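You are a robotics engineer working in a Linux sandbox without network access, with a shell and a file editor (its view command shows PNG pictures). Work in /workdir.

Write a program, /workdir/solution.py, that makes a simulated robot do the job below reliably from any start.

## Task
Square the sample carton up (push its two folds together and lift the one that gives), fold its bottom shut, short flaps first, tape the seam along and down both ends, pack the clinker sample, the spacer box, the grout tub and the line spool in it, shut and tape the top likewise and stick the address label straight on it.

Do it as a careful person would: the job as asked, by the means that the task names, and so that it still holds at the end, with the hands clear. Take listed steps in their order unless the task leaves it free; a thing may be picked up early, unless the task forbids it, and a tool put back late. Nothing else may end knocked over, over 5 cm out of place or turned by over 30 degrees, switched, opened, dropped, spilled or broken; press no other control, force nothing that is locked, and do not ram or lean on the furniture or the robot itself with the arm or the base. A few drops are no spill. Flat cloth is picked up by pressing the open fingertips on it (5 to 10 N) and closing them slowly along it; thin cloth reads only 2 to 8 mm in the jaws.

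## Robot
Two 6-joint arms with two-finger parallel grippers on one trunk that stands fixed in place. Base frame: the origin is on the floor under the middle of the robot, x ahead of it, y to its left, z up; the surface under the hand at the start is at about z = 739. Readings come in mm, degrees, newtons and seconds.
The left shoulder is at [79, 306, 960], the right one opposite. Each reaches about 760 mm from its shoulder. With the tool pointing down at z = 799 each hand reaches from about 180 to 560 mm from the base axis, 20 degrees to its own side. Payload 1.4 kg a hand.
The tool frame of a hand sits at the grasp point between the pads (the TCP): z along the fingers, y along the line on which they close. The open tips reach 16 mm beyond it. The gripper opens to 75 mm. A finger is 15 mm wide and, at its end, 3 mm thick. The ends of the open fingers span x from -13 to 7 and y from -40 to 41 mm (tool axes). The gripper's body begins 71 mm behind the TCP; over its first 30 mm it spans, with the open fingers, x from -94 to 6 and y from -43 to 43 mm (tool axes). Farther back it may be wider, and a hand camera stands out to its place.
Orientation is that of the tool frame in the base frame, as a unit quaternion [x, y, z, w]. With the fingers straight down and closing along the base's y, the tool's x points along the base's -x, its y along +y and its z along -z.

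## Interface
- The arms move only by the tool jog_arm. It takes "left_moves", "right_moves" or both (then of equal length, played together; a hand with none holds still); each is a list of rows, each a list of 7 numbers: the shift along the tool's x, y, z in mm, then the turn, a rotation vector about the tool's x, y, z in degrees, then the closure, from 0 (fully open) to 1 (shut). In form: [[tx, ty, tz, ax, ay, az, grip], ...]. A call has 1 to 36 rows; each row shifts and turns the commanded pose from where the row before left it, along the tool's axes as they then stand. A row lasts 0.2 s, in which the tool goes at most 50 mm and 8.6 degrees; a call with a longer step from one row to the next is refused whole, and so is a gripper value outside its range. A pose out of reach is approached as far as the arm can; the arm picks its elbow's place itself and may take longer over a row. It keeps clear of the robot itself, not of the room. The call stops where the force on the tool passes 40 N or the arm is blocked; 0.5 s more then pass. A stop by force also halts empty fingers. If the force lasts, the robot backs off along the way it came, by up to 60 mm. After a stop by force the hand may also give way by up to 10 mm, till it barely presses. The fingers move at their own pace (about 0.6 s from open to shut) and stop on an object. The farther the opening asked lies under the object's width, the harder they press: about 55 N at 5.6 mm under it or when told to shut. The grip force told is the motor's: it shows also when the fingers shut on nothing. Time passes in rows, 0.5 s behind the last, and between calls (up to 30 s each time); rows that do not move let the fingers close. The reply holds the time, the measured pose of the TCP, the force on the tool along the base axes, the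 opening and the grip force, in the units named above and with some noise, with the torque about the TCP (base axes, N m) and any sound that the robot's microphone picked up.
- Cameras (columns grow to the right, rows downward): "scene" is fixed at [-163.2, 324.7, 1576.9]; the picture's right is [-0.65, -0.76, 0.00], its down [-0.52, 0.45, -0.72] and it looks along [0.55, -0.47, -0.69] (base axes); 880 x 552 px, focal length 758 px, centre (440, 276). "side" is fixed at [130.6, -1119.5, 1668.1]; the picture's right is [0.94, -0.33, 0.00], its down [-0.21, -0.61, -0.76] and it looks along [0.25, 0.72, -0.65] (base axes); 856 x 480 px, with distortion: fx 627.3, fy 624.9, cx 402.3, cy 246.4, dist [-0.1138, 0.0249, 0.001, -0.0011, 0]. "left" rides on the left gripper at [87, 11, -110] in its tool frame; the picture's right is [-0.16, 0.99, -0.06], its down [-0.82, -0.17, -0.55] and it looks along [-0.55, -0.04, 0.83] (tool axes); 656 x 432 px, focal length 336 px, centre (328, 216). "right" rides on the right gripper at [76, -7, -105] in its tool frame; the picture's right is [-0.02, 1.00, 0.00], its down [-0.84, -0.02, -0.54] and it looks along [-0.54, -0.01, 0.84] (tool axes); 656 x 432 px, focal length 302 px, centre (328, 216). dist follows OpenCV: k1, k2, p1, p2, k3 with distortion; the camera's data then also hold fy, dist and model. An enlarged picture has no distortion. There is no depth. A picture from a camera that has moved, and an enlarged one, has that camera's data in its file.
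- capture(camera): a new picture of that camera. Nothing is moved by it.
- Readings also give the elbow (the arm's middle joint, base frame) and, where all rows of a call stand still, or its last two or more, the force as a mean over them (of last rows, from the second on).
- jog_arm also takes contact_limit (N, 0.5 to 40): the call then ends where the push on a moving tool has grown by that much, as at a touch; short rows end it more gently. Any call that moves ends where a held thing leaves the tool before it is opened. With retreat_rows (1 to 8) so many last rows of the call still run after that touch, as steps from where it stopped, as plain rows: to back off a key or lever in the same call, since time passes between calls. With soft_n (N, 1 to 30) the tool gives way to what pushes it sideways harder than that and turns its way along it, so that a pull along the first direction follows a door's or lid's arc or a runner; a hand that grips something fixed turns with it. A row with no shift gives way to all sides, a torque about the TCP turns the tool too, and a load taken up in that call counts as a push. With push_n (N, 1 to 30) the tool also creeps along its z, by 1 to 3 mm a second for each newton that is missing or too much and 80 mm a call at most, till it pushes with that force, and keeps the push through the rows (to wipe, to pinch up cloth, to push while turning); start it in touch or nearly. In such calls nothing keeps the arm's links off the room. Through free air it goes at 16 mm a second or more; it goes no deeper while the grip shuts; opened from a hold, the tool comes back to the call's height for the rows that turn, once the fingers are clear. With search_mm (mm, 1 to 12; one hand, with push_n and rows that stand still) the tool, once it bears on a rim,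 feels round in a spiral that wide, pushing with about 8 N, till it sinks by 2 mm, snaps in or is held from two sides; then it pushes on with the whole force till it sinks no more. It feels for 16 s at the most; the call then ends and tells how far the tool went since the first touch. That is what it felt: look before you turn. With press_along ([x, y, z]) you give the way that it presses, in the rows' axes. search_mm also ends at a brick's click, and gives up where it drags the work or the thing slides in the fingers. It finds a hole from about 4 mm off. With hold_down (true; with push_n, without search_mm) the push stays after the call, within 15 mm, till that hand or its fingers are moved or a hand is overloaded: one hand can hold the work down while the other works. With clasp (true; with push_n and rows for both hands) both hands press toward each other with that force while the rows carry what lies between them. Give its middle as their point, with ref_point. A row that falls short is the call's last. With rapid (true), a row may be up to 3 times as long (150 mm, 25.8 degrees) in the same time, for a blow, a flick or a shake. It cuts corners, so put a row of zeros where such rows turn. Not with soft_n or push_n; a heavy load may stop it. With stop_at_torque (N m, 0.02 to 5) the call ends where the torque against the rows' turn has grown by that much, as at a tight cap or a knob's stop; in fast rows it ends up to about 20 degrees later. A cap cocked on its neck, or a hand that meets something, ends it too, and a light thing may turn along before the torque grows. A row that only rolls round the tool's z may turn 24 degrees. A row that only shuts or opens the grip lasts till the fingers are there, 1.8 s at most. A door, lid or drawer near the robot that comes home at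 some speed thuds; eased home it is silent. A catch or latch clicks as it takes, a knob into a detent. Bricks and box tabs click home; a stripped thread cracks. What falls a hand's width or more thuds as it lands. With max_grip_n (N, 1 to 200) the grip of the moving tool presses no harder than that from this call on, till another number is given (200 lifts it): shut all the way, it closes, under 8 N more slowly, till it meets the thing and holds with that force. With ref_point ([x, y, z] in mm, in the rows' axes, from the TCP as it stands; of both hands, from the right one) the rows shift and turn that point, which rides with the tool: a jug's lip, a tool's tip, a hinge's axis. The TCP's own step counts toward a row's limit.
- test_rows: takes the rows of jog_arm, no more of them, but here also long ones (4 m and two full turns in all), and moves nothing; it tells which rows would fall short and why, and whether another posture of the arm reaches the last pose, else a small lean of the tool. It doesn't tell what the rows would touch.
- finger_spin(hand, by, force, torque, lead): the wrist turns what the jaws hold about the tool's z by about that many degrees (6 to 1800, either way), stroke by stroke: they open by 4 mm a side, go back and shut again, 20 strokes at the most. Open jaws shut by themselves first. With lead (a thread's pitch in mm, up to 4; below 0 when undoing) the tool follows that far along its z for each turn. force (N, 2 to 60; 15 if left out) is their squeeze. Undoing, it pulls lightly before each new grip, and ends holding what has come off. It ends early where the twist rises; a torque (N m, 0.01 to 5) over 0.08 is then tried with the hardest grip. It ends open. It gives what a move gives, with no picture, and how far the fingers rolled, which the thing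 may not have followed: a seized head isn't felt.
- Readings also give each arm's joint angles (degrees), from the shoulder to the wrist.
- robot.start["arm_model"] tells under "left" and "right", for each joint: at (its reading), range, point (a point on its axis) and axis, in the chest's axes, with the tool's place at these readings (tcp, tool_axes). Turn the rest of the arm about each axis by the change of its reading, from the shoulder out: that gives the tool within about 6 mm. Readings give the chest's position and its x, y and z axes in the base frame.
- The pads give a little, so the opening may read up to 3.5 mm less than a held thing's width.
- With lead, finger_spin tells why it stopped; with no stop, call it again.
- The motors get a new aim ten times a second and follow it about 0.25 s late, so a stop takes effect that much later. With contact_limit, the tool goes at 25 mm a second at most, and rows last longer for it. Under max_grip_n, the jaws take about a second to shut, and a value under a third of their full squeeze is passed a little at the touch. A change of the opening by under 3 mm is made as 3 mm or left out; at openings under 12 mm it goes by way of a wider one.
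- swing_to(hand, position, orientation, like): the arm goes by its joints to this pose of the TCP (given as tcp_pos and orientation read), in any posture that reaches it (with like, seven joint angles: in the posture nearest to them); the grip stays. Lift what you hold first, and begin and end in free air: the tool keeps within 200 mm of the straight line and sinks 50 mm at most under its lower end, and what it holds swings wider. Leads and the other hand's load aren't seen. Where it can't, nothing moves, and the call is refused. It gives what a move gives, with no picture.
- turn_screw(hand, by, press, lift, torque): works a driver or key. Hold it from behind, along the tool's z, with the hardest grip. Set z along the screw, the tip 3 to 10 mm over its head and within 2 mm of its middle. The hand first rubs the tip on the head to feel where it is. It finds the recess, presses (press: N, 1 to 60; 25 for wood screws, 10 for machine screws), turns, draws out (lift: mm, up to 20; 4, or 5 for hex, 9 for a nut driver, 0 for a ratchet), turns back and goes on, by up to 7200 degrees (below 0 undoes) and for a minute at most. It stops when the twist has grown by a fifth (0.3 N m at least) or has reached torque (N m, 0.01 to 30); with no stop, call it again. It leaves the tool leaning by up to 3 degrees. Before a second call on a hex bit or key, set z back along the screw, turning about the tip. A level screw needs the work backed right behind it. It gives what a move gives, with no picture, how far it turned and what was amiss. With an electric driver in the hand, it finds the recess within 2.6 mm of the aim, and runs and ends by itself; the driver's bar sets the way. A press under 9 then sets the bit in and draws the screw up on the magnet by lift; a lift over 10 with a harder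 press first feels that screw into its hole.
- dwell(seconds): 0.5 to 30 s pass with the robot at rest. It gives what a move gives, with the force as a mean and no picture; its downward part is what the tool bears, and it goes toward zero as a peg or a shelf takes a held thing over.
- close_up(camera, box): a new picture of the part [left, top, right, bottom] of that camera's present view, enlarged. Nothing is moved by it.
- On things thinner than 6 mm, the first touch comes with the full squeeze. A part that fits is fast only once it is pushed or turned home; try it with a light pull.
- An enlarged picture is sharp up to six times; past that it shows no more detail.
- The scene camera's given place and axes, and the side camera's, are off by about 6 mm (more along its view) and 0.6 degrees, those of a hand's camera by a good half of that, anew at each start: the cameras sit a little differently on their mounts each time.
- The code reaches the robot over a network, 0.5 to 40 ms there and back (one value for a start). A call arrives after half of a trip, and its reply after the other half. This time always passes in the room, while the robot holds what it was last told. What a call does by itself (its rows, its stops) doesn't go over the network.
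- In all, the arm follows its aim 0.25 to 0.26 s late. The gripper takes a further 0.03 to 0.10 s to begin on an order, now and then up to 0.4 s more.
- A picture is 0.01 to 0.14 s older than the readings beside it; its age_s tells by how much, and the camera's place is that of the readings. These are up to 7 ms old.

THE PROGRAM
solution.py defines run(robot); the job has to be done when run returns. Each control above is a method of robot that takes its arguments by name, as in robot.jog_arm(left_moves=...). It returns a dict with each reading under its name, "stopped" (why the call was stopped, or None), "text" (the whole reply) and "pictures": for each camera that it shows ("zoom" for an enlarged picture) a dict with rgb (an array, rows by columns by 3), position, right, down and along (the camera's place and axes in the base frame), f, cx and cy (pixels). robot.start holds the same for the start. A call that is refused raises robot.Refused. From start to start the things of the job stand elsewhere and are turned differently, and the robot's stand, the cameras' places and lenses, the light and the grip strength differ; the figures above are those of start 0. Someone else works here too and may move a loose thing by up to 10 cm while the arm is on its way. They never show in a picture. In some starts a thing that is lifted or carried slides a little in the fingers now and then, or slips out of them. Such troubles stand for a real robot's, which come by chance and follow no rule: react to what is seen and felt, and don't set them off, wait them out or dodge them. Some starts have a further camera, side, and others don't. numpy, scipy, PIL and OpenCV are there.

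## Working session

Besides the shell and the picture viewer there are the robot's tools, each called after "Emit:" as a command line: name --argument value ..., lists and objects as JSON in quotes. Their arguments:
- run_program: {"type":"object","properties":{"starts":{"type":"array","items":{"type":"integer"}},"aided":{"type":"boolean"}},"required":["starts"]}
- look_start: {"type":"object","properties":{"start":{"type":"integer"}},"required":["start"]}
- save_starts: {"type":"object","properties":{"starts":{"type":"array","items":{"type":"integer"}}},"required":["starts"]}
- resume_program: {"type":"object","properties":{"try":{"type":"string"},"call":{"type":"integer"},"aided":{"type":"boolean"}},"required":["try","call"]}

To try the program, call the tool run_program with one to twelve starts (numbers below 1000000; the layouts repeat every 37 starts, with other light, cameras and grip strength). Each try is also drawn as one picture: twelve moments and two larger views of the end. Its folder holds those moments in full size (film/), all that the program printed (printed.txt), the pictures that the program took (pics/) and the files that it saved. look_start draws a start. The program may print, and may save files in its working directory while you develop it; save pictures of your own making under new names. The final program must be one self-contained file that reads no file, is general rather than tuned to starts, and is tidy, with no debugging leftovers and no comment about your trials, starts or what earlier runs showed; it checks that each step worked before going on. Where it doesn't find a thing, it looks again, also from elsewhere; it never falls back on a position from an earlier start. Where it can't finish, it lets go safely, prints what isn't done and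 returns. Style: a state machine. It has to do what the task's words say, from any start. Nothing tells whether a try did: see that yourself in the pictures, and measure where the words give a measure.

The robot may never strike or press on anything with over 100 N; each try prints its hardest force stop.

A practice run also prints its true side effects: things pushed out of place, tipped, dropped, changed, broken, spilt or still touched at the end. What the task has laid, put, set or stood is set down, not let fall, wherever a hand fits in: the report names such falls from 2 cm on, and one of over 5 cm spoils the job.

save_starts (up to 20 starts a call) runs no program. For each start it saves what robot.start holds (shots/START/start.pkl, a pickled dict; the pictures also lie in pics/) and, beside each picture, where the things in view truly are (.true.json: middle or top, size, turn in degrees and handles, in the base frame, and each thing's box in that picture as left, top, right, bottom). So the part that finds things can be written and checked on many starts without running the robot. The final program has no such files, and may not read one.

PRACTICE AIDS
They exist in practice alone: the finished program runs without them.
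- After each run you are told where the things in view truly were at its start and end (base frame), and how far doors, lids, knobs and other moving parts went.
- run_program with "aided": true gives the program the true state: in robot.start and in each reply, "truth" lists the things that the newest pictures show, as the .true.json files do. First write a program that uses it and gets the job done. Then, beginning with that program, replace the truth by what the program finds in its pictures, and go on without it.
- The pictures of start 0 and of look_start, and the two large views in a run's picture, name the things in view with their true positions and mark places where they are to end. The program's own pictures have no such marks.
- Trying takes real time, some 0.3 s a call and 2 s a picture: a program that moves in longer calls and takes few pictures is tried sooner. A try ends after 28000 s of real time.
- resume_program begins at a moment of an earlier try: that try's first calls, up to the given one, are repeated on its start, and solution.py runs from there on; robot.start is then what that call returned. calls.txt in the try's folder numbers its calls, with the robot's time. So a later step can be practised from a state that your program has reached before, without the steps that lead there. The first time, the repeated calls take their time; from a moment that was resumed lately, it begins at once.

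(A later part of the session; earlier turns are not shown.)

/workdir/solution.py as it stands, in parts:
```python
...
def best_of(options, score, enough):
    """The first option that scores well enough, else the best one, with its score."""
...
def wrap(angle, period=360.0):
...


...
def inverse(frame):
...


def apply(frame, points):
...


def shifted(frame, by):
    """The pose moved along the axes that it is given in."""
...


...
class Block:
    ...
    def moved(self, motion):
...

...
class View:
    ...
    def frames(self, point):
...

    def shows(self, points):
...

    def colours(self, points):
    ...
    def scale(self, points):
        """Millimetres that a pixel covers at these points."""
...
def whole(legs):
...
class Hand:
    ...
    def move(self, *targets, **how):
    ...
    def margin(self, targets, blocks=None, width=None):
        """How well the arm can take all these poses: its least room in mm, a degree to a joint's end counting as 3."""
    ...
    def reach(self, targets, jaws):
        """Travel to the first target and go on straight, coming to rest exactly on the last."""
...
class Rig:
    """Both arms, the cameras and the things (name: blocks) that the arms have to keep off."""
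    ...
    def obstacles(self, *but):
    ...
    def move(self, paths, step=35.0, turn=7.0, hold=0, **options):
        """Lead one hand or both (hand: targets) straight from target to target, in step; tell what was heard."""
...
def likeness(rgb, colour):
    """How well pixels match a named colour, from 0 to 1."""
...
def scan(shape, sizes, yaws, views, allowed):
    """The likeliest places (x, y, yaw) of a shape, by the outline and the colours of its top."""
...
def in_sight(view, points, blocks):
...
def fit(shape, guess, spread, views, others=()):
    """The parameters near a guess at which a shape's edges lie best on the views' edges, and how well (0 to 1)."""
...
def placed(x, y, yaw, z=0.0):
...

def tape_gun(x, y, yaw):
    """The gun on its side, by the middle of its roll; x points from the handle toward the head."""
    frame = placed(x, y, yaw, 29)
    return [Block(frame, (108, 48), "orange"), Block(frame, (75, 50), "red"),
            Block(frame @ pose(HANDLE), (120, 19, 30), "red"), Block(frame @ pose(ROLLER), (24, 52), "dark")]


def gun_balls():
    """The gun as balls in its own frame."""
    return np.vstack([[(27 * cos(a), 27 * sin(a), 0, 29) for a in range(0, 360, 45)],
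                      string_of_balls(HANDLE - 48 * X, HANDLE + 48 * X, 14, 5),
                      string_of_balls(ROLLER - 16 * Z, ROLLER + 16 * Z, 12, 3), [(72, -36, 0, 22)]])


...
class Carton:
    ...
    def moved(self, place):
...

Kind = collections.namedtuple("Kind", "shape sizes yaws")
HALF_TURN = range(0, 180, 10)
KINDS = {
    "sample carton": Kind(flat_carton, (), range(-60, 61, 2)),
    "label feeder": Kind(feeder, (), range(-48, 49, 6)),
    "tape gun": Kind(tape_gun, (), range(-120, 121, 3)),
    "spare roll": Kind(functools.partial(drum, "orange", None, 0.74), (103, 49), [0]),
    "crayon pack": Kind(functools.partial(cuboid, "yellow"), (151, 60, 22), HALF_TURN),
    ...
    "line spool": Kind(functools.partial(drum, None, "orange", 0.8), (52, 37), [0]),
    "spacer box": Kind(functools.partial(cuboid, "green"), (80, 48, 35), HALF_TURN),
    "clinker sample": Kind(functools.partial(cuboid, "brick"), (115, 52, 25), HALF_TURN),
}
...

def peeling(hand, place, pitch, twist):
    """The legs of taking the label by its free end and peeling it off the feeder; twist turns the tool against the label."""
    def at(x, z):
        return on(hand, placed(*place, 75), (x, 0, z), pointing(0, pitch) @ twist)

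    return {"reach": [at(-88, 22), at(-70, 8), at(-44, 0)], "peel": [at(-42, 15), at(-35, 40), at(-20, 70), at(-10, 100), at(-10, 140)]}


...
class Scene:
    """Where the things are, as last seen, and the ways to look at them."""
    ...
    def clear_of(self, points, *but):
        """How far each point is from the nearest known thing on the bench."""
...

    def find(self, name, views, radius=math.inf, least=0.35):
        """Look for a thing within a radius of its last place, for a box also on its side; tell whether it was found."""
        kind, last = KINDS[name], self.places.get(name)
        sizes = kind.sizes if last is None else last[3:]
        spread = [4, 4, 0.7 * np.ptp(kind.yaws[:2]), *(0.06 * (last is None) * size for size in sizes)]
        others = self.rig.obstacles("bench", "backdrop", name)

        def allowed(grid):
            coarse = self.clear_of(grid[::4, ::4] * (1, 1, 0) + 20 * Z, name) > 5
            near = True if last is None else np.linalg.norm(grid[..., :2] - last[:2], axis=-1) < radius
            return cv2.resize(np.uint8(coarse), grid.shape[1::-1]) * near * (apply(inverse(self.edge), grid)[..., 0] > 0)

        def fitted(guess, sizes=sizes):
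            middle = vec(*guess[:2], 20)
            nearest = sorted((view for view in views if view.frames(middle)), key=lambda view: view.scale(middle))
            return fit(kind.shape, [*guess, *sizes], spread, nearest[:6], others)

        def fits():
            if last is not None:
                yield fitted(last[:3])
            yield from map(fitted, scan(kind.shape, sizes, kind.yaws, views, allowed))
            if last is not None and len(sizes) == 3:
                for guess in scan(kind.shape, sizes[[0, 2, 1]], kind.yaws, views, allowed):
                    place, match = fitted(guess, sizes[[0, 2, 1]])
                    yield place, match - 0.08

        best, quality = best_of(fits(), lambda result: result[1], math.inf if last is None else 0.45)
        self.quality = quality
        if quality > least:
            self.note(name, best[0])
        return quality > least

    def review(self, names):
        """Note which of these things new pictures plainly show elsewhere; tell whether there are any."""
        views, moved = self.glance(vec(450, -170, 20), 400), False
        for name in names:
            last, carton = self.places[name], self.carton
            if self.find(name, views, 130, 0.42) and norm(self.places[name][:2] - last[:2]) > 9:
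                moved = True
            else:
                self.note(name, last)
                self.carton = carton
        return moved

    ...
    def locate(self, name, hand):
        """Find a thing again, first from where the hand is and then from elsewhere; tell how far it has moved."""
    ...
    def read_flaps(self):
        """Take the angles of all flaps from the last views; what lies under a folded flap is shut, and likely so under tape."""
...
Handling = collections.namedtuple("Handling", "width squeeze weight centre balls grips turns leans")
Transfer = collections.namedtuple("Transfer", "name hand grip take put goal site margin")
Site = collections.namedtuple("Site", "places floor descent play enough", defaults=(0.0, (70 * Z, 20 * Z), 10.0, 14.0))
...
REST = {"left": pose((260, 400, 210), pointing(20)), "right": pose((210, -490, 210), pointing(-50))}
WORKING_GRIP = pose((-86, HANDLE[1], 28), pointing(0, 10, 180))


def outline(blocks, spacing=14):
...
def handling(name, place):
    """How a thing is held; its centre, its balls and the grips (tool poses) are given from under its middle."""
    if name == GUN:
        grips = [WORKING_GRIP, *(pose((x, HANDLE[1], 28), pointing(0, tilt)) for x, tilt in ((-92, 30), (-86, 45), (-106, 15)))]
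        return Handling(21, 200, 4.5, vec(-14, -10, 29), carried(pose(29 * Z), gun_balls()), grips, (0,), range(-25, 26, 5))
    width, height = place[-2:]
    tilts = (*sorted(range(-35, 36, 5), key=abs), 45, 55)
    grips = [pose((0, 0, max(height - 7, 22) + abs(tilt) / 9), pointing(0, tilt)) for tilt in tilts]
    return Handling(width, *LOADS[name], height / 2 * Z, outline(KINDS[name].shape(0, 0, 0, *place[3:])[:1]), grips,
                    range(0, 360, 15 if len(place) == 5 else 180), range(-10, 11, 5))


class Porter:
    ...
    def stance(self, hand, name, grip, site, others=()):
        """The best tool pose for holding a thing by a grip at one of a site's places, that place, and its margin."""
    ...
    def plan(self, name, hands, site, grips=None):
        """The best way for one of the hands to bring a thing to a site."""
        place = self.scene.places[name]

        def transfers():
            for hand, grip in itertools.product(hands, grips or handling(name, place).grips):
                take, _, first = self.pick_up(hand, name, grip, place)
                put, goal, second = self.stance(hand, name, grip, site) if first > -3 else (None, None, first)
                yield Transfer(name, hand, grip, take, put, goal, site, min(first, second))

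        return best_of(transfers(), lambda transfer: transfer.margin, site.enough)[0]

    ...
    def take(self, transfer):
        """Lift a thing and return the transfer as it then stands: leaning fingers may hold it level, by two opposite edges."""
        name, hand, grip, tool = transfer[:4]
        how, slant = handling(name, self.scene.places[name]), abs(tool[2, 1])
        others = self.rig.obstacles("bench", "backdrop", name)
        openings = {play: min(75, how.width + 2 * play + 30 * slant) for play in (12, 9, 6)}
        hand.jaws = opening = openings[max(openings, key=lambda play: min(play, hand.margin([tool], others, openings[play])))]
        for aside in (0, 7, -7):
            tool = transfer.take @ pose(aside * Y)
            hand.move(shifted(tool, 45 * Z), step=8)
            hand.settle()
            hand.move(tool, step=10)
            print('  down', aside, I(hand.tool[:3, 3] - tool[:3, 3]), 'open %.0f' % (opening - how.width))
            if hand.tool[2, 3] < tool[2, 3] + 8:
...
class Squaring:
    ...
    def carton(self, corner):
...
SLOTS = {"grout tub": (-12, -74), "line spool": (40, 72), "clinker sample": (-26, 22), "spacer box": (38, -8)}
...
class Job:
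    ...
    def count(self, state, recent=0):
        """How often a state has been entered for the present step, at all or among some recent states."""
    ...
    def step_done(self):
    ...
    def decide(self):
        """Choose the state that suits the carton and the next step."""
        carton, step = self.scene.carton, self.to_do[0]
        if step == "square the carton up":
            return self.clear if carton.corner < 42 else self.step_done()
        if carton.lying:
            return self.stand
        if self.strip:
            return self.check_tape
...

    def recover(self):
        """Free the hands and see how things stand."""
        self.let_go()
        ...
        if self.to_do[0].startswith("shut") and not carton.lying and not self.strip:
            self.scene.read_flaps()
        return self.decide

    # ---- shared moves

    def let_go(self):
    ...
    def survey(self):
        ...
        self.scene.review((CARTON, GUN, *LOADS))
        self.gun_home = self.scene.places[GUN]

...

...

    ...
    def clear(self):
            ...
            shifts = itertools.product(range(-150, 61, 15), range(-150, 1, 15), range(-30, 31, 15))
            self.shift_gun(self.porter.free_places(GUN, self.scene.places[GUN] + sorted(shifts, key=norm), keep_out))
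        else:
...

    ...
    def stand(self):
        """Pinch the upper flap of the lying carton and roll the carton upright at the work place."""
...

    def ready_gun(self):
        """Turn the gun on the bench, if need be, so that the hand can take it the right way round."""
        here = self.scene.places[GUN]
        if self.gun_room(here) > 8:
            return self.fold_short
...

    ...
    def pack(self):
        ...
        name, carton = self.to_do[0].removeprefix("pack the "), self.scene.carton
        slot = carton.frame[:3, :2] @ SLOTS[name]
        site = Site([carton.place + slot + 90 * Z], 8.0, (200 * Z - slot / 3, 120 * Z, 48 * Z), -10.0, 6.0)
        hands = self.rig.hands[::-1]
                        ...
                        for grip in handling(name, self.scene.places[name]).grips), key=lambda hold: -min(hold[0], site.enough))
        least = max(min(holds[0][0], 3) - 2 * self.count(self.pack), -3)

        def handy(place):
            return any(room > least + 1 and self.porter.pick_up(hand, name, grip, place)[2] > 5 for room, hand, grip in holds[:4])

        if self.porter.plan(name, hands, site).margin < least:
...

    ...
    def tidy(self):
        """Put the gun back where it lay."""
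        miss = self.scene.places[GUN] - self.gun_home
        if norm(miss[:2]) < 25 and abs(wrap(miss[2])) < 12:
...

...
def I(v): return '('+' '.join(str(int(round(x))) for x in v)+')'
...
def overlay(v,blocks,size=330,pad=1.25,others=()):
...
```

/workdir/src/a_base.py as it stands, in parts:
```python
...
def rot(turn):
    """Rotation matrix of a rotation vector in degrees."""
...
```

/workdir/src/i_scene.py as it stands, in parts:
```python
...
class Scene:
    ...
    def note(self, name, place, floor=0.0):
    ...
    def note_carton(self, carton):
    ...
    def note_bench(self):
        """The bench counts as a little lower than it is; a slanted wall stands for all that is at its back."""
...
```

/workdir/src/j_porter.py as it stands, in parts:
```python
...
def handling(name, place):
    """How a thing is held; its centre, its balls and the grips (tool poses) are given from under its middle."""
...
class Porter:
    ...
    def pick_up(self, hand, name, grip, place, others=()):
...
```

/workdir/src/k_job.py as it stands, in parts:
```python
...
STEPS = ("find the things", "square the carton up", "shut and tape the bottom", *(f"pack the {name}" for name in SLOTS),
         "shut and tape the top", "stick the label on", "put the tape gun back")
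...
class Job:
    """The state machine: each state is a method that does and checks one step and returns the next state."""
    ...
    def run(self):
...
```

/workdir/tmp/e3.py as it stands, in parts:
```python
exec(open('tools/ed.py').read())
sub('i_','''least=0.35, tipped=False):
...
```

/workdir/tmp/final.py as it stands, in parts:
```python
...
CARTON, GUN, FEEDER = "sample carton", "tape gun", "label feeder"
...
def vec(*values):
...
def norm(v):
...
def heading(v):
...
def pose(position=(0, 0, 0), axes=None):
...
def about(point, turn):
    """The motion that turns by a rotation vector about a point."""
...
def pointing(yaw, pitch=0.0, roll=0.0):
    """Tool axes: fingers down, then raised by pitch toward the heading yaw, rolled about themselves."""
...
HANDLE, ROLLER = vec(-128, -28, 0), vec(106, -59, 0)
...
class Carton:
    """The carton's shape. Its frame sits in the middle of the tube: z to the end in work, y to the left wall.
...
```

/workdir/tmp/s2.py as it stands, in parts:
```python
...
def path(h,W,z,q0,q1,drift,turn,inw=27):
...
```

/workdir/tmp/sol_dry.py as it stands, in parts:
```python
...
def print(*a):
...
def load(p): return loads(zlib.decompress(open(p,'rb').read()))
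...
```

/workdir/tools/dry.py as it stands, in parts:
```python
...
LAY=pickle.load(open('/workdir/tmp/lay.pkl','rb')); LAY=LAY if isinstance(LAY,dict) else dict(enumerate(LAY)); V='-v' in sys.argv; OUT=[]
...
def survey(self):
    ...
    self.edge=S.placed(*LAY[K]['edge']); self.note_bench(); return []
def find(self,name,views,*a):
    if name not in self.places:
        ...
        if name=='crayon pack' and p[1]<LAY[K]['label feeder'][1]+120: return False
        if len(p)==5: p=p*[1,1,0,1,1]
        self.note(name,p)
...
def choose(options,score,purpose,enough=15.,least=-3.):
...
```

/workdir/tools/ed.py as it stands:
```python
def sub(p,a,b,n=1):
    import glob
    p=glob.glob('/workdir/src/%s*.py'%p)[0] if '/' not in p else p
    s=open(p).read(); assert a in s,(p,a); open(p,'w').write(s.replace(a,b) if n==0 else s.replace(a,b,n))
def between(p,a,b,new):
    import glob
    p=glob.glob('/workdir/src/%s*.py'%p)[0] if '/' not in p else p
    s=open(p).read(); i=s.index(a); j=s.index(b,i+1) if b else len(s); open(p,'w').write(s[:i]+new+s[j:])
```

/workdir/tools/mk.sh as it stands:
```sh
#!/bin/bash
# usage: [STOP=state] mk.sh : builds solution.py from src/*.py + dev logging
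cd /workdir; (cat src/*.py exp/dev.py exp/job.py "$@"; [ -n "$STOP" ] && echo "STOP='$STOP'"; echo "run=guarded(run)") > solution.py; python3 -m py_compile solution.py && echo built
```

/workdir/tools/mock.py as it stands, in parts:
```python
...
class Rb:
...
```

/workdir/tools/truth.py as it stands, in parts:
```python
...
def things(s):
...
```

```bash
cd /workdir && cat tools/dry_extra.py tools/kin.py; sed -n 60,136p src/a_base.py; tail -9 tmp/dry.txt | cut -c1-100
```

```text
_mg=S.Hand.margin; SEEN=[]
def mg(self,targets,blocks=None,width=None):
    m=_mg(self,targets,blocks,width); SEEN.append((m,self,list(targets),blocks,width)); return m
S.Hand.margin=mg
def why(m,h,T,blocks,width):
    worst=(999,)
    for i,t in enumerate(T):
        q,s=h.chain.solve(S.as_aim(t).tool); r=h.chain.range; d=np.minimum(q-r[:,0],r[:,1]-q)
        worst=min(worst,(3*s-300*(s<0),i,'j%d'%d.argmin() if d.min()<=s+1e-6 else 'far'))
        b=h.chain.balls(q,h.shape(width)); names={id(x):n[-6:] for n,B in h.rig.things.items() for x in B}
        part=lambda k:'cam' if k<7 else 'motor' if k<10 else 'palm' if k<19 else 'fing' if k<len(b)-14-len(h.load) else 'load' if k<len(b)-14 else 'wrist' if k<len(b)-11 else 'arm'
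        for x,off,bb in [(x,0,b) for x in (h.rig.obstacles() if blocks is None else blocks)]+[(x,15,b[:-3]) for x in S.trunk(h.chain.base)]:
            c=x.distance(bb[:,:3])-bb[:,3]-off; worst=min(worst,(c.min(),i,part(c.argmin())+'-'+('trunk' if off else names.get(id(x),'?'))))
    return '%s#%d/%d:%s'%(h.side[0],worst[1],len(T),worst[2])
def choose(options,score,purpose,enough=15.,least=-3.):
    b,top=S.best_of(options,score,enough)
    if b is not None and top<min(enough,5) and not(purpose[:6]=='square' and top>=least):
        SEEN.clear(); score(b)
        w=min(SEEN,key=lambda s:s[0]) if SEEN else None
        OUT.append('[%s %d %s]'%(purpose[:14],top,why(*w) if w and w[0]<top+7 else 'other'))
    if top<least: raise S.Trouble('no room')
    return b
S.choose=choose

_ps=S.Job.plan_squaring
def ps(self):
    p=_ps(self); f=lambda A:'%d/%d/%d'%(round(S.wrap(S.heading(A[:,1]),180)),round(np.degrees(np.arcsin(abs(A[2,1])))),round(S.atan2(A[2,0],-A[2,2])))
    t='sq %s %s'%tuple(map(f,p.axes.values())) if p.place is self.scene.carton.place else S.I(p.place-self.scene.carton.place)
    if t not in OUT: OUT.append(t)
    return p
S.Job.plan_squaring=ps

import draw as DR, cv2
_fp=S.Porter.free_places
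def fp(self,name,places,keep):
    cv2.imwrite('/workdir/tmp/k%d.png'%K,DR.draw(self.rig.things,self.scene.edge,'%d %s'%(K,name),keep[keep[:,2]-keep[:,3]<45])); return _fp(self,name,places,keep)
S.Porter.free_places=fp

S.Job.bend=lambda self,t:self.left.move(*t,step=8,turn=5,hold=2)
S.Hand.lag=lambda self,*a:(0,0)

S.Scene.label_shows=lambda s:True; S.Scene.label_place=lambda s,*a:(*S.LABEL,0)
_t2=S.Hand.take
def t2(self,r):
    j=getattr(self,'joints',None); _t2(self,r)
    if j is not None: self.joints=j
S.Hand.take=t2
_jog=S.Rig.jog
def jog(self,rows,o):
    out=_jog(self,rows,o)
    for h in rows: h.joints=h.readings_for(h.aim.tool)
    return out
S.Rig.jog=jog
import sys; sys.path[:0]=['/workdir/tools','/workdir']
from mock import *
from solution import *
OUT=[]; exec(open('/workdir/tools/dry_extra.py').read().split('def choose')[0])
r=Rb(2); job=Job(r); rig=job.rig; L,R=rig.hands
for h in rig.hands: h.chain.base=about(h.chain.foot-739*Z,-1*Y)@pose(-BENCH_HEIGHT*Z)
job.scene.edge=placed(250,-200,0); job.scene.note_bench()
def mw(h,T,w,*but):
    T=whole(T) if isinstance(T,dict) else T; B=rig.obstacles('backdrop',*but); m=h.margin(T,B,w); return '%d %s'%(m,why(m,h,T,B,w))
def wrap(angle, period=360.0):
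    return (angle + period / 2) % period - period / 2


def sin(angle):
    return math.sin(math.radians(angle))


def cos(angle):
    return math.cos(math.radians(angle))


def atan2(y, x):
    return math.degrees(math.atan2(y, x))


def heading(v):
    return atan2(v[1], v[0])


def rot(turn):
    """Rotation matrix of a rotation vector in degrees."""
    return cv2.Rodrigues(np.radians(np.asarray(turn, float)))[0]


def turn_of(matrix):
    """Rotation vector in degrees of a rotation matrix or pose."""
    return Rotation.from_matrix(matrix[:3, :3]).as_rotvec(degrees=True)


def pose(position=(0, 0, 0), axes=None):
    out = np.eye(4)
    out[:3, 3] = position
    if axes is not None:
        out[:3, :3] = axes[:3, :3]
    return out


def inverse(frame):
    return pose(-frame[:3, :3].T @ frame[:3, 3], frame[:3, :3].T)


def apply(frame, points):
    return np.asarray(points, float) @ frame[:3, :3].T + frame[:3, 3]


def shifted(frame, by):
    """The pose moved along the axes that it is given in."""
    return pose(frame[:3, 3] + by, frame)


def about(point, turn):
    """The motion that turns by a rotation vector about a point."""
    point, matrix = np.asarray(point, float), rot(turn)
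    return pose(point - matrix @ point, matrix)


def axes_zx(z, x):
    """Axes with the given z and with x as near to the given one as can be."""
    z = unit(z)
    y = unit(np.cross(z, x))
    return np.column_stack([np.cross(y, z), y, z])


def blend(a, b, share):
    turn = turn_of(a[:3, :3].T @ b[:3, :3])
    return pose(a[:3, 3] + share * (b[:3, 3] - a[:3, 3]), a[:3, :3] @ rot(share * turn))


def gap(a, b):
    """Distance and angle between two poses."""
    return norm(a[:3, 3] - b[:3, 3]), norm(turn_of(a[:3, :3].T @ b[:3, :3]))


def pointing(yaw, pitch=0.0, roll=0.0):
    """Tool axes: fingers down, then raised by pitch toward the heading yaw, rolled about themselves."""
    return rot(yaw * Z) @ rot(-pitch * Y) @ np.diag([-1.0, 1.0, -1.0]) @ rot(roll * Z)
57 n591 45s W1 (8 21 -16) L:tub L:sam sq 0/62/-24 0/16/-24 R:gun/0 R:gun/0 R:tub [1] R:spo L:sam [1]
58 n570 43s W0 (4 -24 0) R:gun/0 sq 0/35/0 0/16/-12 R:gun/0 R:tub L:spo R:spo L:sam [4] R:sam L:box 
59{grout(12 -35)} n516 40s W2 (-35 -10 21) sq 0/35/-24 0/16/0 R:gun/0 R:gun/0 [4] R:tub [1] R:spo [4
60 n540 40s W1 sq 0/35/0 0/16/0 R:gun/15 R:gun/0 R:tub L:spo [6] R:spo [1] R:sam L:box [2] R:box R:g
61 n572 54s W1 (3 2 -14) L:sam sq 0/48/0 0/16/-24 R:gun/0 R:gun/0 [2] R:tub [2] R:spo L:sam [1] R:sa
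62{grout(45 41)} n567 63s W1 (0 -49 0) R:gun/0 sq 0/48/24 0/16/0 R:gun/0 R:gun/0 L:tub R:tub [6] R:s
63{tape (11 -56)} n550 59s W0 (40 -6 0) R:gun/0 sq 0/35/0 0/16/-12 R:gun/0 R:gun/0 R:tub [1] R:spo [
64 n566 75s W0 (17 -27 -5) R:gun/0 sq 0/35/-36 0/16/0 R:gun/0 R:gun/0 R:tub L:spo R:spo [4] R:sam [7
65 n549 370s W0 (-22 -11 10) sq 0/35/-48 0/16/0 R:gun/0 R:gun/0 R:tub R:spo [6] L:sam [1] R:sam L:bo
```

```bash
cd /workdir && pkill -f dry.py; cat > tmp/pk.py <<'EOF'
# state at the last saved track of a run -> dry run from a given step: pk.py RUNDIR step
import sys; sys.path[:0]=['/workdir/tools','/workdir']
a=sys.argv[1:]; sys.argv=sys.argv[:1]
import dry, glob; from dry import S,Rb,LAY,OUT
st=int(a[0].split('start')[1]); dry.K=st%37
D=S.load(sorted(glob.glob(a[0]+'/p*.pkl'))[-1]); T=D['things']
job=S.JOB=S.Job(Rb(st%37)); f=T['bench'][0].frame@S.pose((-400,0,0)); LAY[dry.K]['edge']=(*f[:2,3],S.heading(f[:3,0])); job.scene.survey()
for n,B in T.items():
    f=B[0].frame
    if n in S.KINDS and n!=S.CARTON: job.scene.note(n,S.vec(*f[:2,3],S.heading(f[:3,0]),*({5:2*B[0].half[1:],6:2*B[0].half}.get(len(LAY[dry.K][n]),()))))
job.scene.note_carton(D['carton']); job.work_place=min(S.WORK_PLACES,key=lambda w:S.norm(D['carton'].place-w)); job.gun_home=LAY[dry.K][S.GUN]; job.flaps_apart=True
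job.to_do=list(S.STEPS[int(a[1]):]); job.survey=job.decide
for x in a[2:]: exec(x)
try: job.run()
except S.Trouble as e: print('FAIL',e)
print(*OUT)
EOF
time python3 tmp/pk.py runs/097_start242 5
```

```text
[7] L:sam [1] R:sam L:box [2] R:box R:gun/0 R:gun/0
real	0m14.970s
user	0m14.775s
sys	0m0.108s
```

View /workdir/tmp/k20.png

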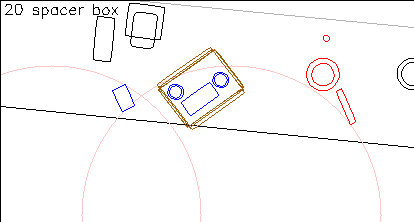

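```bash
cd /workdir && cat > tmp/ug.py <<'EOF'
import sys,time; sys.path[:0]=['/workdir']
import solution as S, glob, cv2, numpy as np
from solution import *
def shape(x,y,yaw,h,pitch,roll):
    F=placed(x,y,yaw,h)@pose(axes=rot(pitch*Y)@rot(roll*X))@pose(-29*Z)
    return [b.moved(F) for b in tape_gun(0,0,0)]
for k in (3,7,11):
    D=load(sorted(glob.glob('runs/097_start246/f*.pkl'))[k])
    t=time.time()
    r=max((fit(shape,(x,y,7,62,0,90),(8,8,4,5,3,2),D['views']) for x in (520,545,570) for y in (-715,-695)),key=lambda r:r[1])
    r=fit(shape,r[0],(3,3,2,3,2,2),D['views']); print(np.round(r[0],1),r[1],(time.time()-t)/7)
cv2.imwrite('tmp/m.jpg',np.hstack([cv2.resize(overlay(v,shape(*r[0]),400),(440,330)) for v in D['views'][1:4]])[...,::-1])
EOF
python3 tmp/ug.py; grep -n "GUN *=\|GUN, \w* *=\|^CARTON" src/*.py; sed -n 1,58p src/a_base.py
```

```text
[ 548.  -705.5    6.    58.1   -6.2   90.2] 0.49501875 0.034924677440098355
[ 549.4 -705.6    5.8   57.6   -6.2   89.7] 0.47827616 0.032793283462524414
[ 549.6 -704.3    6.8   57.3   -5.9   90.6] 0.46877798 0.03247996738978794
src/a_base.py:15:CARTON, GUN, FEEDER = "sample carton", "tape gun", "label feeder"
import collections
import contextlib
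import functools
import itertools
import math

import cv2
import numpy as np
from scipy import ndimage, sparse, spatial
from scipy.spatial.transform import Rotation

X, Y, Z = np.eye(3)
SIDES = ("left", "right")
BENCH_HEIGHT = 739.0
CARTON, GUN, FEEDER = "sample carton", "tape gun", "label feeder"


class Trouble(Exception):
    """A step did not work out."""


class Hindrance(Trouble):
    """The robot would not get through some rows, so they were not begun."""


def best_of(options, score, enough):
    """The first option that scores well enough, else the best one, with its score."""
    best, top = None, -math.inf
    for option in options:
        value = score(option)
        if value > top:
            best, top = option, value
        if value >= enough:
            break
    return best, top


def choose(options, score, purpose, enough=15.0, least=-3.0):
    best, top = best_of(options, score, enough)
    if top < least:
        raise Trouble(f"there is no room to {purpose}")
    return best


# ---------------------------------------------------------------- geometry

def vec(*values):
    return np.array(values, float)


def norm(v):
    return float(np.linalg.norm(v))


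def unit(v):
    v = np.asarray(v, float)
    return v / np.linalg.norm(v, axis=-1, keepdims=True)
```

```bash
cd /workdir && cat > tmp/gm.py <<'EOF'
exec(open('tools/kin.py').read())
job.scene.edge=placed(330,-200,0); job.scene.note_bench(); job.scene.note_carton(Carton(470,-225,33,False,False,90,(90,)*4))
extra=[pose((-100, HANDLE[1], 28), pointing(0, t, r)) for t,r in ((35,180),(50,180),(-20,180),(-35,180),(60,0))]
for xy in ((420,-500),(520,-480),(640,-480),(520,-620),(640,-607),(560,-720)):
    s=''
    for yaw in range(-180,180,15):
        p=vec(*xy,yaw); job.scene.note(GUN,p); G=handling(GUN,p).grips
        def best(G,turns):
            out=-999
            for g in G:
                for t in turns:
                    F=placed(*p)@about(g[:3,3],t*Z); out=max(out,job.porter.pick_up(R,GUN,g,vec(*F[:2,3],yaw+t))[2])
                    if out>0: return True
        s+='#' if best(G,(0,)) else 'e' if best(extra,(0,)) else '2' if best(G+extra,(20,-20)) else '4' if best(G+extra,(40,-40)) else '.'
    print(xy,s[:12],s[12:])
EOF
time python3 tmp/gm.py
```

```text
(420, -500) e##eee###### ########eeee
(520, -480) eeeee2.4#### #######eeeee
(640, -480) ..eee#e22### #####2......
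(520, -620) eee######### #####eee2442
(640, -607) ....2####### ###24.......
(560, -720) ...2######## ##24........
real	0m3.033s
user	0m3.116s
sys	0m0.076s
```

```bash
cd /workdir && cat > tmp/e4.py <<'EOF'
exec(open('tools/ed.py').read())
sub('g_','''def tape_gun(x, y, yaw):
    """The gun on its side, by the middle of its roll; x points from the handle toward the head."""
    frame = placed(x, y, yaw, 29)
''','''def tape_gun(x, y, yaw, upright):
    """The gun on its side or upright, by the middle of its roll; x points from the handle toward the head."""
    frame = placed(x, y, yaw, 58) @ pose(axes=rot(-6 * Y) @ rot(90 * X)) if upright else placed(x, y, yaw, 29)
''')
sub('g_','''Kind = collections.namedtuple("Kind", "shape sizes yaws")
''','''def on_its_side(sizes):
    return sizes[[0, 2, 1]]


Kind = collections.namedtuple("Kind", "shape sizes yaws tipped", defaults=(None,))
''')
sub('g_','Kind(tape_gun, (), range(-120, 121, 3))','Kind(tape_gun, (0,), range(-180, 180, 3), lambda upright: 1 - upright)')
sub('g_','(80, 48, 35), HALF_TURN)','(80, 48, 35), HALF_TURN, on_its_side)')
sub('g_','(115, 52, 25), HALF_TURN)','(115, 52, 25), HALF_TURN, on_its_side)')
between('i_','    def find(self','    def review','''    def find(self, name, views, radius=math.inf, least=0.35):
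        """Look for a thing within a radius of its last place, also tipped over; tell whether it was found."""
        kind, last = KINDS[name], self.places.get(name)
        sizes = kind.sizes if last is None else last[3:]
        spread = [4, 4, 0.7 * np.ptp(kind.yaws[:2]), *(0.06 * (last is None) * size for size in sizes)]
        others = self.rig.obstacles("bench", "backdrop", name)

        def allowed(grid):
            coarse = self.clear_of(grid[::4, ::4] * (1, 1, 0) + 20 * Z, name) > 5
            near = True if last is None else np.linalg.norm(grid[..., :2] - last[:2], axis=-1) < radius
            return cv2.resize(np.uint8(coarse), grid.shape[1::-1]) * near * (apply(inverse(self.edge), grid)[..., 0] > 0)

        def fitted(*guess):
            """The fit and its quality; the gun, whose round roll fits at any turn, is tried all round."""
            middle = vec(*guess[:2], 20)
            nearest = sorted((view for view in views if view.frames(middle)), key=lambda view: view.scale(middle))[:6]
            place, quality = fit(kind.shape, guess, spread, nearest, others)
            turned = (fit(kind.shape, (*place[:2], yaw, *place[3:]), spread, nearest, others) for yaw in kind.yaws[::3] if name == GUN)
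            return max([(place, quality), *turned], key=lambda result: result[1])

        def fits():
            if last is not None:
                yield fitted(*last)
            for form in (sizes,) if last is None or not kind.tipped else (sizes, kind.tipped(sizes)):
                yield from (fitted(*spot, *form) for spot in scan(kind.shape, form, kind.yaws, views, allowed))

        def merit(result):
            return result[1] - 0.05 * (last is not None and any(result[0][3:] != sizes))

        best, quality = best_of(fits(), merit, math.inf if last is None else 0.45)
        self.quality = quality
        if quality > least:
            self.note(name, best[0])
        return quality > least

''')
# users of the gun's place
sub('k_','self.gun_home = self.scene.places[GUN]','self.gun_home = self.scene.places[GUN][:3]')
sub('k_','self.scene.places[GUN] + sorted(shifts','self.scene.places[GUN][:3] + sorted(shifts')
sub('k_','here = self.scene.places[GUN]\n','here = self.scene.places[GUN][:3]\n')
sub('k_','miss = self.scene.places[GUN] - self.gun_home','miss = self.scene.places[GUN][:3] - self.gun_home')
sub('k_','''        if step == "square the carton up":
''','''        if self.scene.places[GUN][3]:
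            return self.lay_gun
        if step == "square the carton up":
''')
sub('k_','''    def ready_gun(self):''','''    def lay_gun(self):
        """Lay a gun that has come to stand upright on its side again."""
        hand, gun = self.right, placed(*self.scene.places[GUN][:3])
        blocks = self.rig.obstacles("backdrop", GUN)
        ways = (toppling(gun, *way) for way in itertools.product((75, 60, 45), (20, 35, 50), (0, 180)))
        legs = choose(ways, lambda legs: min(hand.margin(whole(legs), blocks, 44), hand.margin(legs["reach"], self.rig.things[GUN][:1], 54)),
                      "lay the tape gun down", 5, -8)
        hand.reach(legs["reach"], 54)
        hand.grip(0, 20, hold=3)
        hand.move(*legs["roll"], step=8, turn=4)
        hand.grip(44, hold=2)
        hand.move(*legs["leave"], step=8)
        self.scene.note(GUN, (*apply(gun, 85 * Y)[:2], heading(gun[:, 0]), 0))
        self.scene.locate(GUN, hand)
        return self.decide

    def ready_gun(self):''')
sub('h_','''def peeling(''','''def toppling(gun, turn, pitch, roll):
    """The legs of taking an upright gun by its handle and rolling it over the edge of its side plate."""
    def at(angle, back=0):
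        return gun @ about(27 * Y, -angle * X) @ pose((-96, 0, 25), pointing(0, pitch, roll)) @ pose(-back * Z)

    return {"reach": [at(0, 80), at(0)], "roll": [at(angle) for angle in range(15, turn + 1, 15)],
            "leave": [at(turn, 60), shifted(at(turn, 90), 90 * Z)]}


def peeling(''')
# packing order and things that fell in
sub('k_','''            self.scene.read_flaps()
        return self.decide
''','''            self.scene.read_flaps()
        if self.to_do[0].startswith("pack") and self.count(self.recover) % 2 == 0:
            self.to_do.sort(key=lambda step, stuck=self.to_do[0]: (not step.startswith("pack"), step == stuck))
        return self.decide
''')
sub('k_','"""Free the hands and see how things stand."""','"""Free the hands and see how things stand; an item that keeps making trouble has to wait for the others."""')
sub('k_','''        slot = carton.frame[:3, :2] @ SLOTS[name]
''','''        if all(abs(apply(inverse(carton.frame), (*self.scene.places[name][:2], 0))[:2]) < (80, 110)):
            return self.step_done()
        slot, tries = carton.frame[:3, :2] @ SLOTS[name], min(self.count(self.pack), 5)
''')
sub('k_','- 2 * self.count(self.pack), -3)','- 2 * tries, -3)')
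sub('k_','''            return any(room > least + 1 and self.porter.pick_up(hand, name, grip, place)[2] > 5 for room, hand, grip in holds[:4])
''','''            return any(room > least + 1 and self.porter.pick_up(hand, name, grip, place)[2] > 6 - tries
                       for room, hand, grip in holds[:4 * tries])
''')
# askew pick-up and more grips
sub('j_p','"name hand grip take put goal site margin")','"name hand grip twist take put goal site margin")')
sub('j_p','''        grips = [WORKING_GRIP, *(pose((x, HANDLE[1], 28), pointing(0, tilt)) for x, tilt in ((-92, 30), (-86, 45), (-106, 15)))]
''','''        grips = [WORKING_GRIP, *(pose((x, HANDLE[1], 28), pointing(0, *angles)) for x, *angles in GUN_GRIPS)]
''')
sub('j_p','''pointing(0, 10, 180))
''','''pointing(0, 10, 180))
GUN_GRIPS = ((-92, 30, 0), (-86, 45, 0), (-106, 15, 0), (-102, 50, 0), (-96, 40, 180), (-104, -20, 180))  # x, pitch, roll
''')
between('j_p','''        """The best way for one of the hands''','''        return best_of(transfers''','''        """The best way for one of the hands to bring a thing to a site; at need the shutting jaws twist the gun into line."""
        place = self.scene.places[name]
        twists = (0, -20, 20, -40, 40) if name == GUN and not grips else (0,)

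        def transfers():
            for twist, hand, grip in itertools.product(twists, hands, grips or handling(name, place).grips):
                lined_up = apply(placed(*place[:3]) @ about(grip[:3, 3], twist * Z), (0, 0, 0)) + (place[2] + twist) * Z
                take, _, first = self.pick_up(hand, name, grip, lined_up)
                if twist:
                    first = min(first, hand.margin([take], self.rig.things[name][:1], 75), 2 - abs(twist) / 20)
                put, goal, second = self.stance(hand, name, grip, site) if first > -3 else (None, None, first)
                yield Transfer(name, hand, grip, twist, take, put, goal, site, min(first, second))

''')
sub('j_p','2 * play + 30 * slant)','2 * play + 30 * slant + 0.7 * abs(transfer.twist))')
EOF
python3 tmp/e4.py; tools/mk.sh; sed -i "s/        if len(p)==5: p=p\*\[1,1,0,1,1\]/        if len(p)==5: p=p*[1,1,0,1,1]\n        if name==S.GUN: p=[*p,0]/" tools/dry.py; sed -i "s/job.scene.note(n,S.vec(\*f\[:2,3\],S.heading(f\[:3,0\]),/job.scene.note(n,S.vec(*f[:2,3],S.heading(f[:3,0]),*[0]*(n==S.GUN),/" tmp/pk.py
cat > tmp/t1.py <<'EOF'
import sys,time; sys.path[:0]=['/workdir','/workdir/tools']
import solution as S, glob, types, numpy as np
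for f in sorted(glob.glob('runs/097_start246/f*.pkl'))[:12]+sorted(glob.glob('runs/096_start236/f2*.pkl'))[:2]:
    D=S.load(f); t=time.time()
    rig=S.Rig.__new__(S.Rig); rig.things=dict(D['things']); sc=S.Scene(rig); sc.places=dict(D['places']); sc.edge=D['edge']; sc.places[S.GUN]=S.vec(*sc.places[S.GUN],0)
    ok=S.Scene.find.__wrapped__(sc,D['name'],D['views'],160,0.0)
    print(f[-7:],len(D['views']),S.I(sc.places[D['name']]),'%.2f %.0fs'%(sc.quality,time.time()-t))
EOF
python3 tmp/t1.py
```

```text
built
f04.pkl 3 (548 -706 6 1) 0.58 13s
f05.pkl 4 (530 -707 6 1) 0.21 18s
f06.pkl 5 (548 -706 6 1) 0.47 14s
f07.pkl 6 (548 -706 6 1) 0.46 17s
f09.pkl 3 (531 -709 6 1) 0.30 14s
f10.pkl 4 (549 -706 6 1) 0.45 14s
f11.pkl 5 (549 -707 6 1) 0.43 20s
f12.pkl 6 (550 -706 6 1) 0.43 19s
f14.pkl 3 (549 -705 6 1) 0.47 14s
f15.pkl 4 (548 -705 7 1) 0.43 15s
f16.pkl 5 (549 -705 7 1) 0.42 18s
f17.pkl 6 (549 -705 6 1) 0.40 18s
f22.pkl 3 (364 -39 -3 79 33 47) 0.53 1s
f23.pkl 4 (364 -39 177 79 33 47) 0.55 1s
```

```bash
cd /workdir && cat tools/sv.py | head -20; cat > tmp/e5.py <<'EOF'
exec(open('tools/ed.py').read())
between('i_','''            """The fit and its quality;''','''        def fits():''','''            middle = vec(*guess[:2], 20)
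            nearest = sorted((view for view in views if view.frames(middle)), key=lambda view: view.scale(middle))[:6]
            if name == GUN:
                guess = turned_to_handle(fit(kind.shape, guess, spread, nearest, others)[0], nearest)
            return fit(kind.shape, guess, spread, nearest, others)

''')
sub('g_','''def gun_balls():''','''def turned_to_handle(place, views):
    """The gun's round roll fits at any turn; this is its place with the turn at which the views show its red handle."""
    def redness(yaw):
        handle = tape_gun(*place[:2], yaw, place[3])[2]
        points = apply(handle.frame, np.outer(range(-50, 51, 10), X)) + np.outer((-40, 0, 40), rot(yaw * Z)[:, 1])[:, None]
        reds = ((likeness(view.colours(points), "red"), view.shows(points[1])) for view in views)
        return sum(np.mean(seen * np.maximum(middle - (one + other) / 2, 0)) for (one, middle, other), seen in reds)

    turn = max(range(-180, 180, 4), key=lambda turn: (redness(place[2] + turn) + 0.2) * (1.5 if turn == 0 else 1))
    return place + (0, 0, wrap(place[2] + turn) - place[2], 0)


def gun_balls():''')
EOF
python3 tmp/e5.py; tools/mk.sh; python3 tmp/t1.py | tr '\n' ';'
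cat > tmp/t2.py <<'EOF'
import sys,time; sys.path[:0]=['/workdir','/workdir/tools']
import solution as S, glob, numpy as np, collections
r=np.random.default_rng(0); C=collections.Counter()
for d in sorted(glob.glob('runs/09[5-7]_*')):
  for f in sorted(glob.glob(d+'/p*.pkl'))[1:8:3]:
    D=S.load(f); B=D['things'].get(S.GUN)
    if not B or '246' in d: continue
    p=S.vec(*B[0].frame[:2,3],S.heading(B[0].frame[:3,0]),0); V=[v for v in D['views'] if v.frames(S.vec(*p[:2],20))]
    vis=sum(v.shows(S.apply(B[2].frame,np.outer(range(-50,51,10),S.X))).mean() for v in V)
    a=S.turned_to_handle(p,V)[2]-p[2]; b=S.wrap(S.turned_to_handle(p+(0,0,r.choice([-35,20,90,180]),0),V)[2]-p[2])
    C[(vis>.4,abs(a)<6,abs(b)<6)]+=1
    if abs(a)>=6: print(f,'%.1f'%vis,a,b)
print(C)
EOF
python3 tmp/t2.py
```

```text
import sys; sys.path[:0]=['/workdir/tools','/workdir']
import solution as S, glob, pickle, os, time, numpy as np
from solution import *
import builtins; P=builtins.print
class Fake:
    def __init__(s,st): s.start=st
def survey(d):
    D=S.load(d+'/survey.pkl'); rig=Rig(Fake(D['start']))
    for h in rig.hands: h.width=h.jaws=0
    D['rig']=rig; D['z']=D['truth']['spacer box']['foot_top_z'][0]; return D
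DIRS=sorted(os.path.dirname(p) for p in glob.glob('/workdir/runs/*/survey.pkl'))
def calibrated(d,redo=False):
    c='/workdir/tmp/cal_'+os.path.basename(d)+'.pkl'
    if os.path.exists(c) and not redo: return S.loads(open(c,'rb').read())
    D=survey(d)
    for v in D['views']: v.frame=shifted(v.told,-739*Z)
    calibrate(D['rig'],D['views'],D['postures']); D['rig'].robot=None; open(c,'wb').write(S.dumps(D)); return D
built
f04.pkl 3 (548 -706 6 1) 0.56 8s;f05.pkl 4 (530 -708 6 1) 0.21 9s;f06.pkl 5 (548 -706 6 1) 0.46 8s;f07.pkl 6 (614 -715 -15 0) 0.14 9s;f09.pkl 3 (531 -709 3 1) 0.18 8s;f10.pkl 4 (548 -706 6 1) 0.43 9s;f11.pkl 5 (549 -706 6 1) 0.43 9s;f12.pkl 6 (549 -706 6 1) 0.41 9s;f14.pkl 3 (530 -709 6 1) 0.33 9s;f15.pkl 4 (549 -704 7 1) 0.42 8s;f16.pkl 5 (549 -705 7 1) 0.41 9s;f17.pkl 6 (549 -705 6 1) 0.41 8s;f22.pkl 3 (364 -39 -3 79 33 47) 0.53 1s;f23.pkl 4 (364 -39 177 79 33 47) 0.55 1s;runs/095_start190/p02.pkl 2.0 7.999999999999993 10.0
runs/095_start190/p05.pkl 2.0 7.999999999999982 9.999999999999972
runs/096_start224/p02.pkl 1.0 11.999999999999993 9.0
runs/096_start224/p05.pkl 1.0 11.999999999999993 12.0
runs/096_start234/p08.pkl 0.0 -7.999999999999988 -6.0
runs/096_start237/p02.pkl 2.0 7.999999999999995 8.0
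runs/096_start238/p02.pkl 1.0 8.000000000000012 8.0
runs/096_start240/p05.pkl 1.0 12.00000000000001 10.0
runs/097_start245/p08.pkl 0.0 63.999999999999964 65.99999999999997
Counter({(np.True_, np.True_, np.True_): 69, (np.True_, np.True_, np.False_): 20, (np.True_, np.False_, np.False_): 7, (np.False_, np.True_, np.False_): 6, (np.False_, np.False_, np.False_): 2})
```

```bash
cd /workdir && cat > tmp/e6.py <<'EOF'
exec(open('tools/ed.py').read())
between('i_','''            if name == GUN:
                guess''','''        def fits():''','''            guesses = handle_turns(fit(kind.shape, guess, (9, 9, 3, 0), nearest, others)[0], nearest) if name == GUN else [guess]
            return max((fit(kind.shape, guess, spread, nearest, others) for guess in guesses), key=lambda result: result[1])

''')
sub('g_','def turned_to_handle','def handle_turns')
sub('g_','this is its place with the turn at which','these are its places with about the turn at which')
between('g_','''    turn = max(range(-180''','''def gun_balls''','''    turn = max(range(-180, 180, 4), key=lambda turn: redness(place[2] + turn) if turn else 0.4 + 2 * redness(place[2]))
    return [(*place[:2], wrap(place[2] + turn + more), place[3]) for more in range(-10, 11, 5)]


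''')
EOF
python3 tmp/e6.py; tools/mk.sh; python3 tmp/t1.py | tr '\n' ';'
cat > tmp/t2.py <<'EOF'
import sys,time; sys.path[:0]=['/workdir','/workdir/tools']
import solution as S, glob, numpy as np, collections
r=np.random.default_rng(0); C=collections.Counter(); S.scan=lambda *a:[]
for d in sorted(glob.glob('runs/09[5-7]_*')):
  for f in sorted(glob.glob(d+'/p*.pkl'))[1:8:3]:
    D=S.load(f); B=D['things'].get(S.GUN)
    if not B or '246' in d: continue
    p=S.vec(*B[0].frame[:2,3],S.heading(B[0].frame[:3,0]),0); V=[v for v in D['views'] if v.frames(S.vec(*p[:2],20))]
    vis=sum(v.shows(S.apply(B[2].frame,np.outer(range(-50,51,10),S.X))).mean() for v in V)
    def go(q):
        rig=S.Rig.__new__(S.Rig); rig.things=dict(D['things']); sc=S.Scene(rig); sc.places={S.GUN:q}
        S.Scene.find.__wrapped__(sc,S.GUN,D['views'],160); return sc.places[S.GUN]-p, sc.quality
    (a,qa),(b,qb)=go(p),go(p+(0,0,r.choice([-35,20,90,180]),0))
    C[(bool(vis>.4),bool(abs(a[2])<4),bool(abs(S.wrap(b[2]))<4))]+=1
    if abs(a[2])>=4 or (vis>.4 and abs(b[2])>=4): print(f[5:],'%.1f'%vis,S.I(a),'%.2f'%qa,S.I(b),'%.2f'%qb)
print(C)
EOF
python3 tmp/t2.py
```

```text
built
f04.pkl 3 (548 -706 6 1) 0.57 9s;f05.pkl 4 (548 -706 6 1) 0.51 9s;f06.pkl 5 (548 -706 6 1) 0.48 9s;f07.pkl 6 (548 -706 6 1) 0.46 10s;f09.pkl 3 (531 -709 6 1) 0.31 9s;f10.pkl 4 (549 -706 6 1) 0.46 9s;f11.pkl 5 (549 -706 6 1) 0.45 10s;f12.pkl 6 (549 -706 6 1) 0.42 10s;f14.pkl 3 (548 -705 6 1) 0.50 9s;f15.pkl 4 (549 -705 6 1) 0.44 9s;f16.pkl 5 (549 -705 6 1) 0.42 10s;f17.pkl 6 (550 -705 7 1) 0.41 10s;f22.pkl 3 (364 -39 -3 79 33 47) 0.53 1s;f23.pkl 4 (364 -39 177 79 33 47) 0.55 1s;095_start186/p05.pkl 2.0 (-1 -1 0 0) 0.44 (0 0 20 0) 0.31
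095_start186/p08.pkl 1.7 (-5 -5 1 0) 0.47 (-5 -6 -36 0) 0.35
095_start188/p09.pkl 1.0 (-2 0 0 0) 0.52 (-1 0 -40 0) 0.50
095_start189/p08.pkl 0.0 (-1 -1 -10 0) 0.66 (0 -1 -180 0) 0.68
095_start190/p02.pkl 2.0 (0 0 -1 0) 0.50 (-1 1 84 0) 0.41
095_start194/p08.pkl 1.0 (0 0 5 0) 0.70 (0 0 -31 0) 0.47
095_start216/p05.pkl 1.2 (0 0 0 0) 0.43 (0 0 -5 0) 0.44
095_start216/p08.pkl 1.1 (0 -1 0 0) 0.65 (0 -2 -47 0) 0.51
096_start224/p02.pkl 1.0 (-1 0 0 0) 0.59 (-1 1 -39 0) 0.46
096_start224/p05.pkl 1.0 (-2 0 0 0) 0.63 (-1 1 11 0) 0.42
096_start224/p08.pkl 1.0 (-1 0 0 0) 0.67 (-1 1 21 0) 0.58
096_start229/p08.pkl 1.0 (0 0 0 0) 0.76 (0 0 -40 0) 0.76
096_start238/p08.pkl 1.0 (0 0 0 0) 0.00 (0 0 20 0) 0.00
096_start240/p08.pkl 1.0 (0 0 0 0) 0.00 (0 0 90 0) 0.00
096_start241/p08.pkl 0.5 (-1 -2 0 0) 0.65 (-1 -3 -35 0) 0.53
097_start229/p08.pkl 1.0 (0 0 0 0) 0.71 (0 0 21 0) 0.65
097_start245/p08.pkl 0.0 (1 -1 10 0) 0.55 (1 -1 90 0) 0.55
097_start247/p08.pkl 0.0 (-1 -2 -10 0) 0.61 (-1 -2 -180 0) 0.62
097_start250/p02.pkl 1.3 (1 -1 0 0) 0.51 (0 0 75 0) 0.46
097_start251/p08.pkl 1.0 (0 0 0 0) 0.00 (0 0 20 0) 0.00
Counter({(True, True, True): 79, (True, True, False): 16, (False, True, False): 5, (False, False, False): 3, (True, False, False): 1})
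```

```bash
cd /workdir && cat > tmp/t3.py <<'EOF'
import sys,time; sys.path[:0]=['/workdir','/workdir/tools']
import solution as S, glob, numpy as np, collections, cv2
from solution import *
R=collections.defaultdict(list)
for d in sorted(glob.glob('runs/09[5-7]_*')):
  for f in sorted(glob.glob(d+'/p*.pkl'))[0:6:2]:
    D=S.load(f); B=D['things'].get(S.GUN)
    if not B or '246' in d: continue
    oth=[b for n,bb in D['things'].items() if n not in('bench','backdrop',GUN) for b in bb]+B[:1]
    pts=apply(B[2].frame,np.outer(range(-50,51,10),X))+np.outer((-40,0,40),B[2].frame[:3,1])[:,None]
    for v in D['views']:
        if in_sight(v,pts[1],oth).all():
            a,m,b=likeness(v.colours(pts),'red'); hsv=cv2.cvtColor(np.float32(v.colours(pts[1]).mean(0)).reshape(1,1,3)/255,cv2.COLOR_RGB2HSV)[0,0]
            R[v.camera if hasattr(v,'camera') else v.name].append((np.maximum(m-(a+b)/2,0).mean(),m.mean(),wrap(hsv[0]),*hsv[1:]))
np.set_printoptions(precision=2,suppress=True)
for k,v in R.items(): v=np.array(v); builtins.print(k,len(v),np.percentile(v[:,0],[2,10,30,50]),'\n',v[np.argsort(v[:,0])[:3]])
EOF
python3 tmp/t3.py
```

```text
left 86 [0.02 0.11 0.24 0.43] 
 [[ 0.    0.45 16.86  0.9   0.56]
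 [ 0.02  0.46 16.72  0.9   0.54]
 [ 0.02  0.49 16.38  0.9   0.57]]
side 14 [0.73 0.74 0.82 0.87] 
 [[ 0.73  0.73 13.39  0.82  0.62]
 [ 0.73  0.73 13.34  0.81  0.51]
 [ 0.75  0.75 13.03  0.83  0.69]]
scene 12 [0.47 0.57 0.66 0.73] 
 [[ 0.44  0.44  6.45  0.77  0.29]
 [ 0.56  0.56 15.05  0.89  0.37]
 [ 0.65  0.65  5.6   0.77  0.33]]
```

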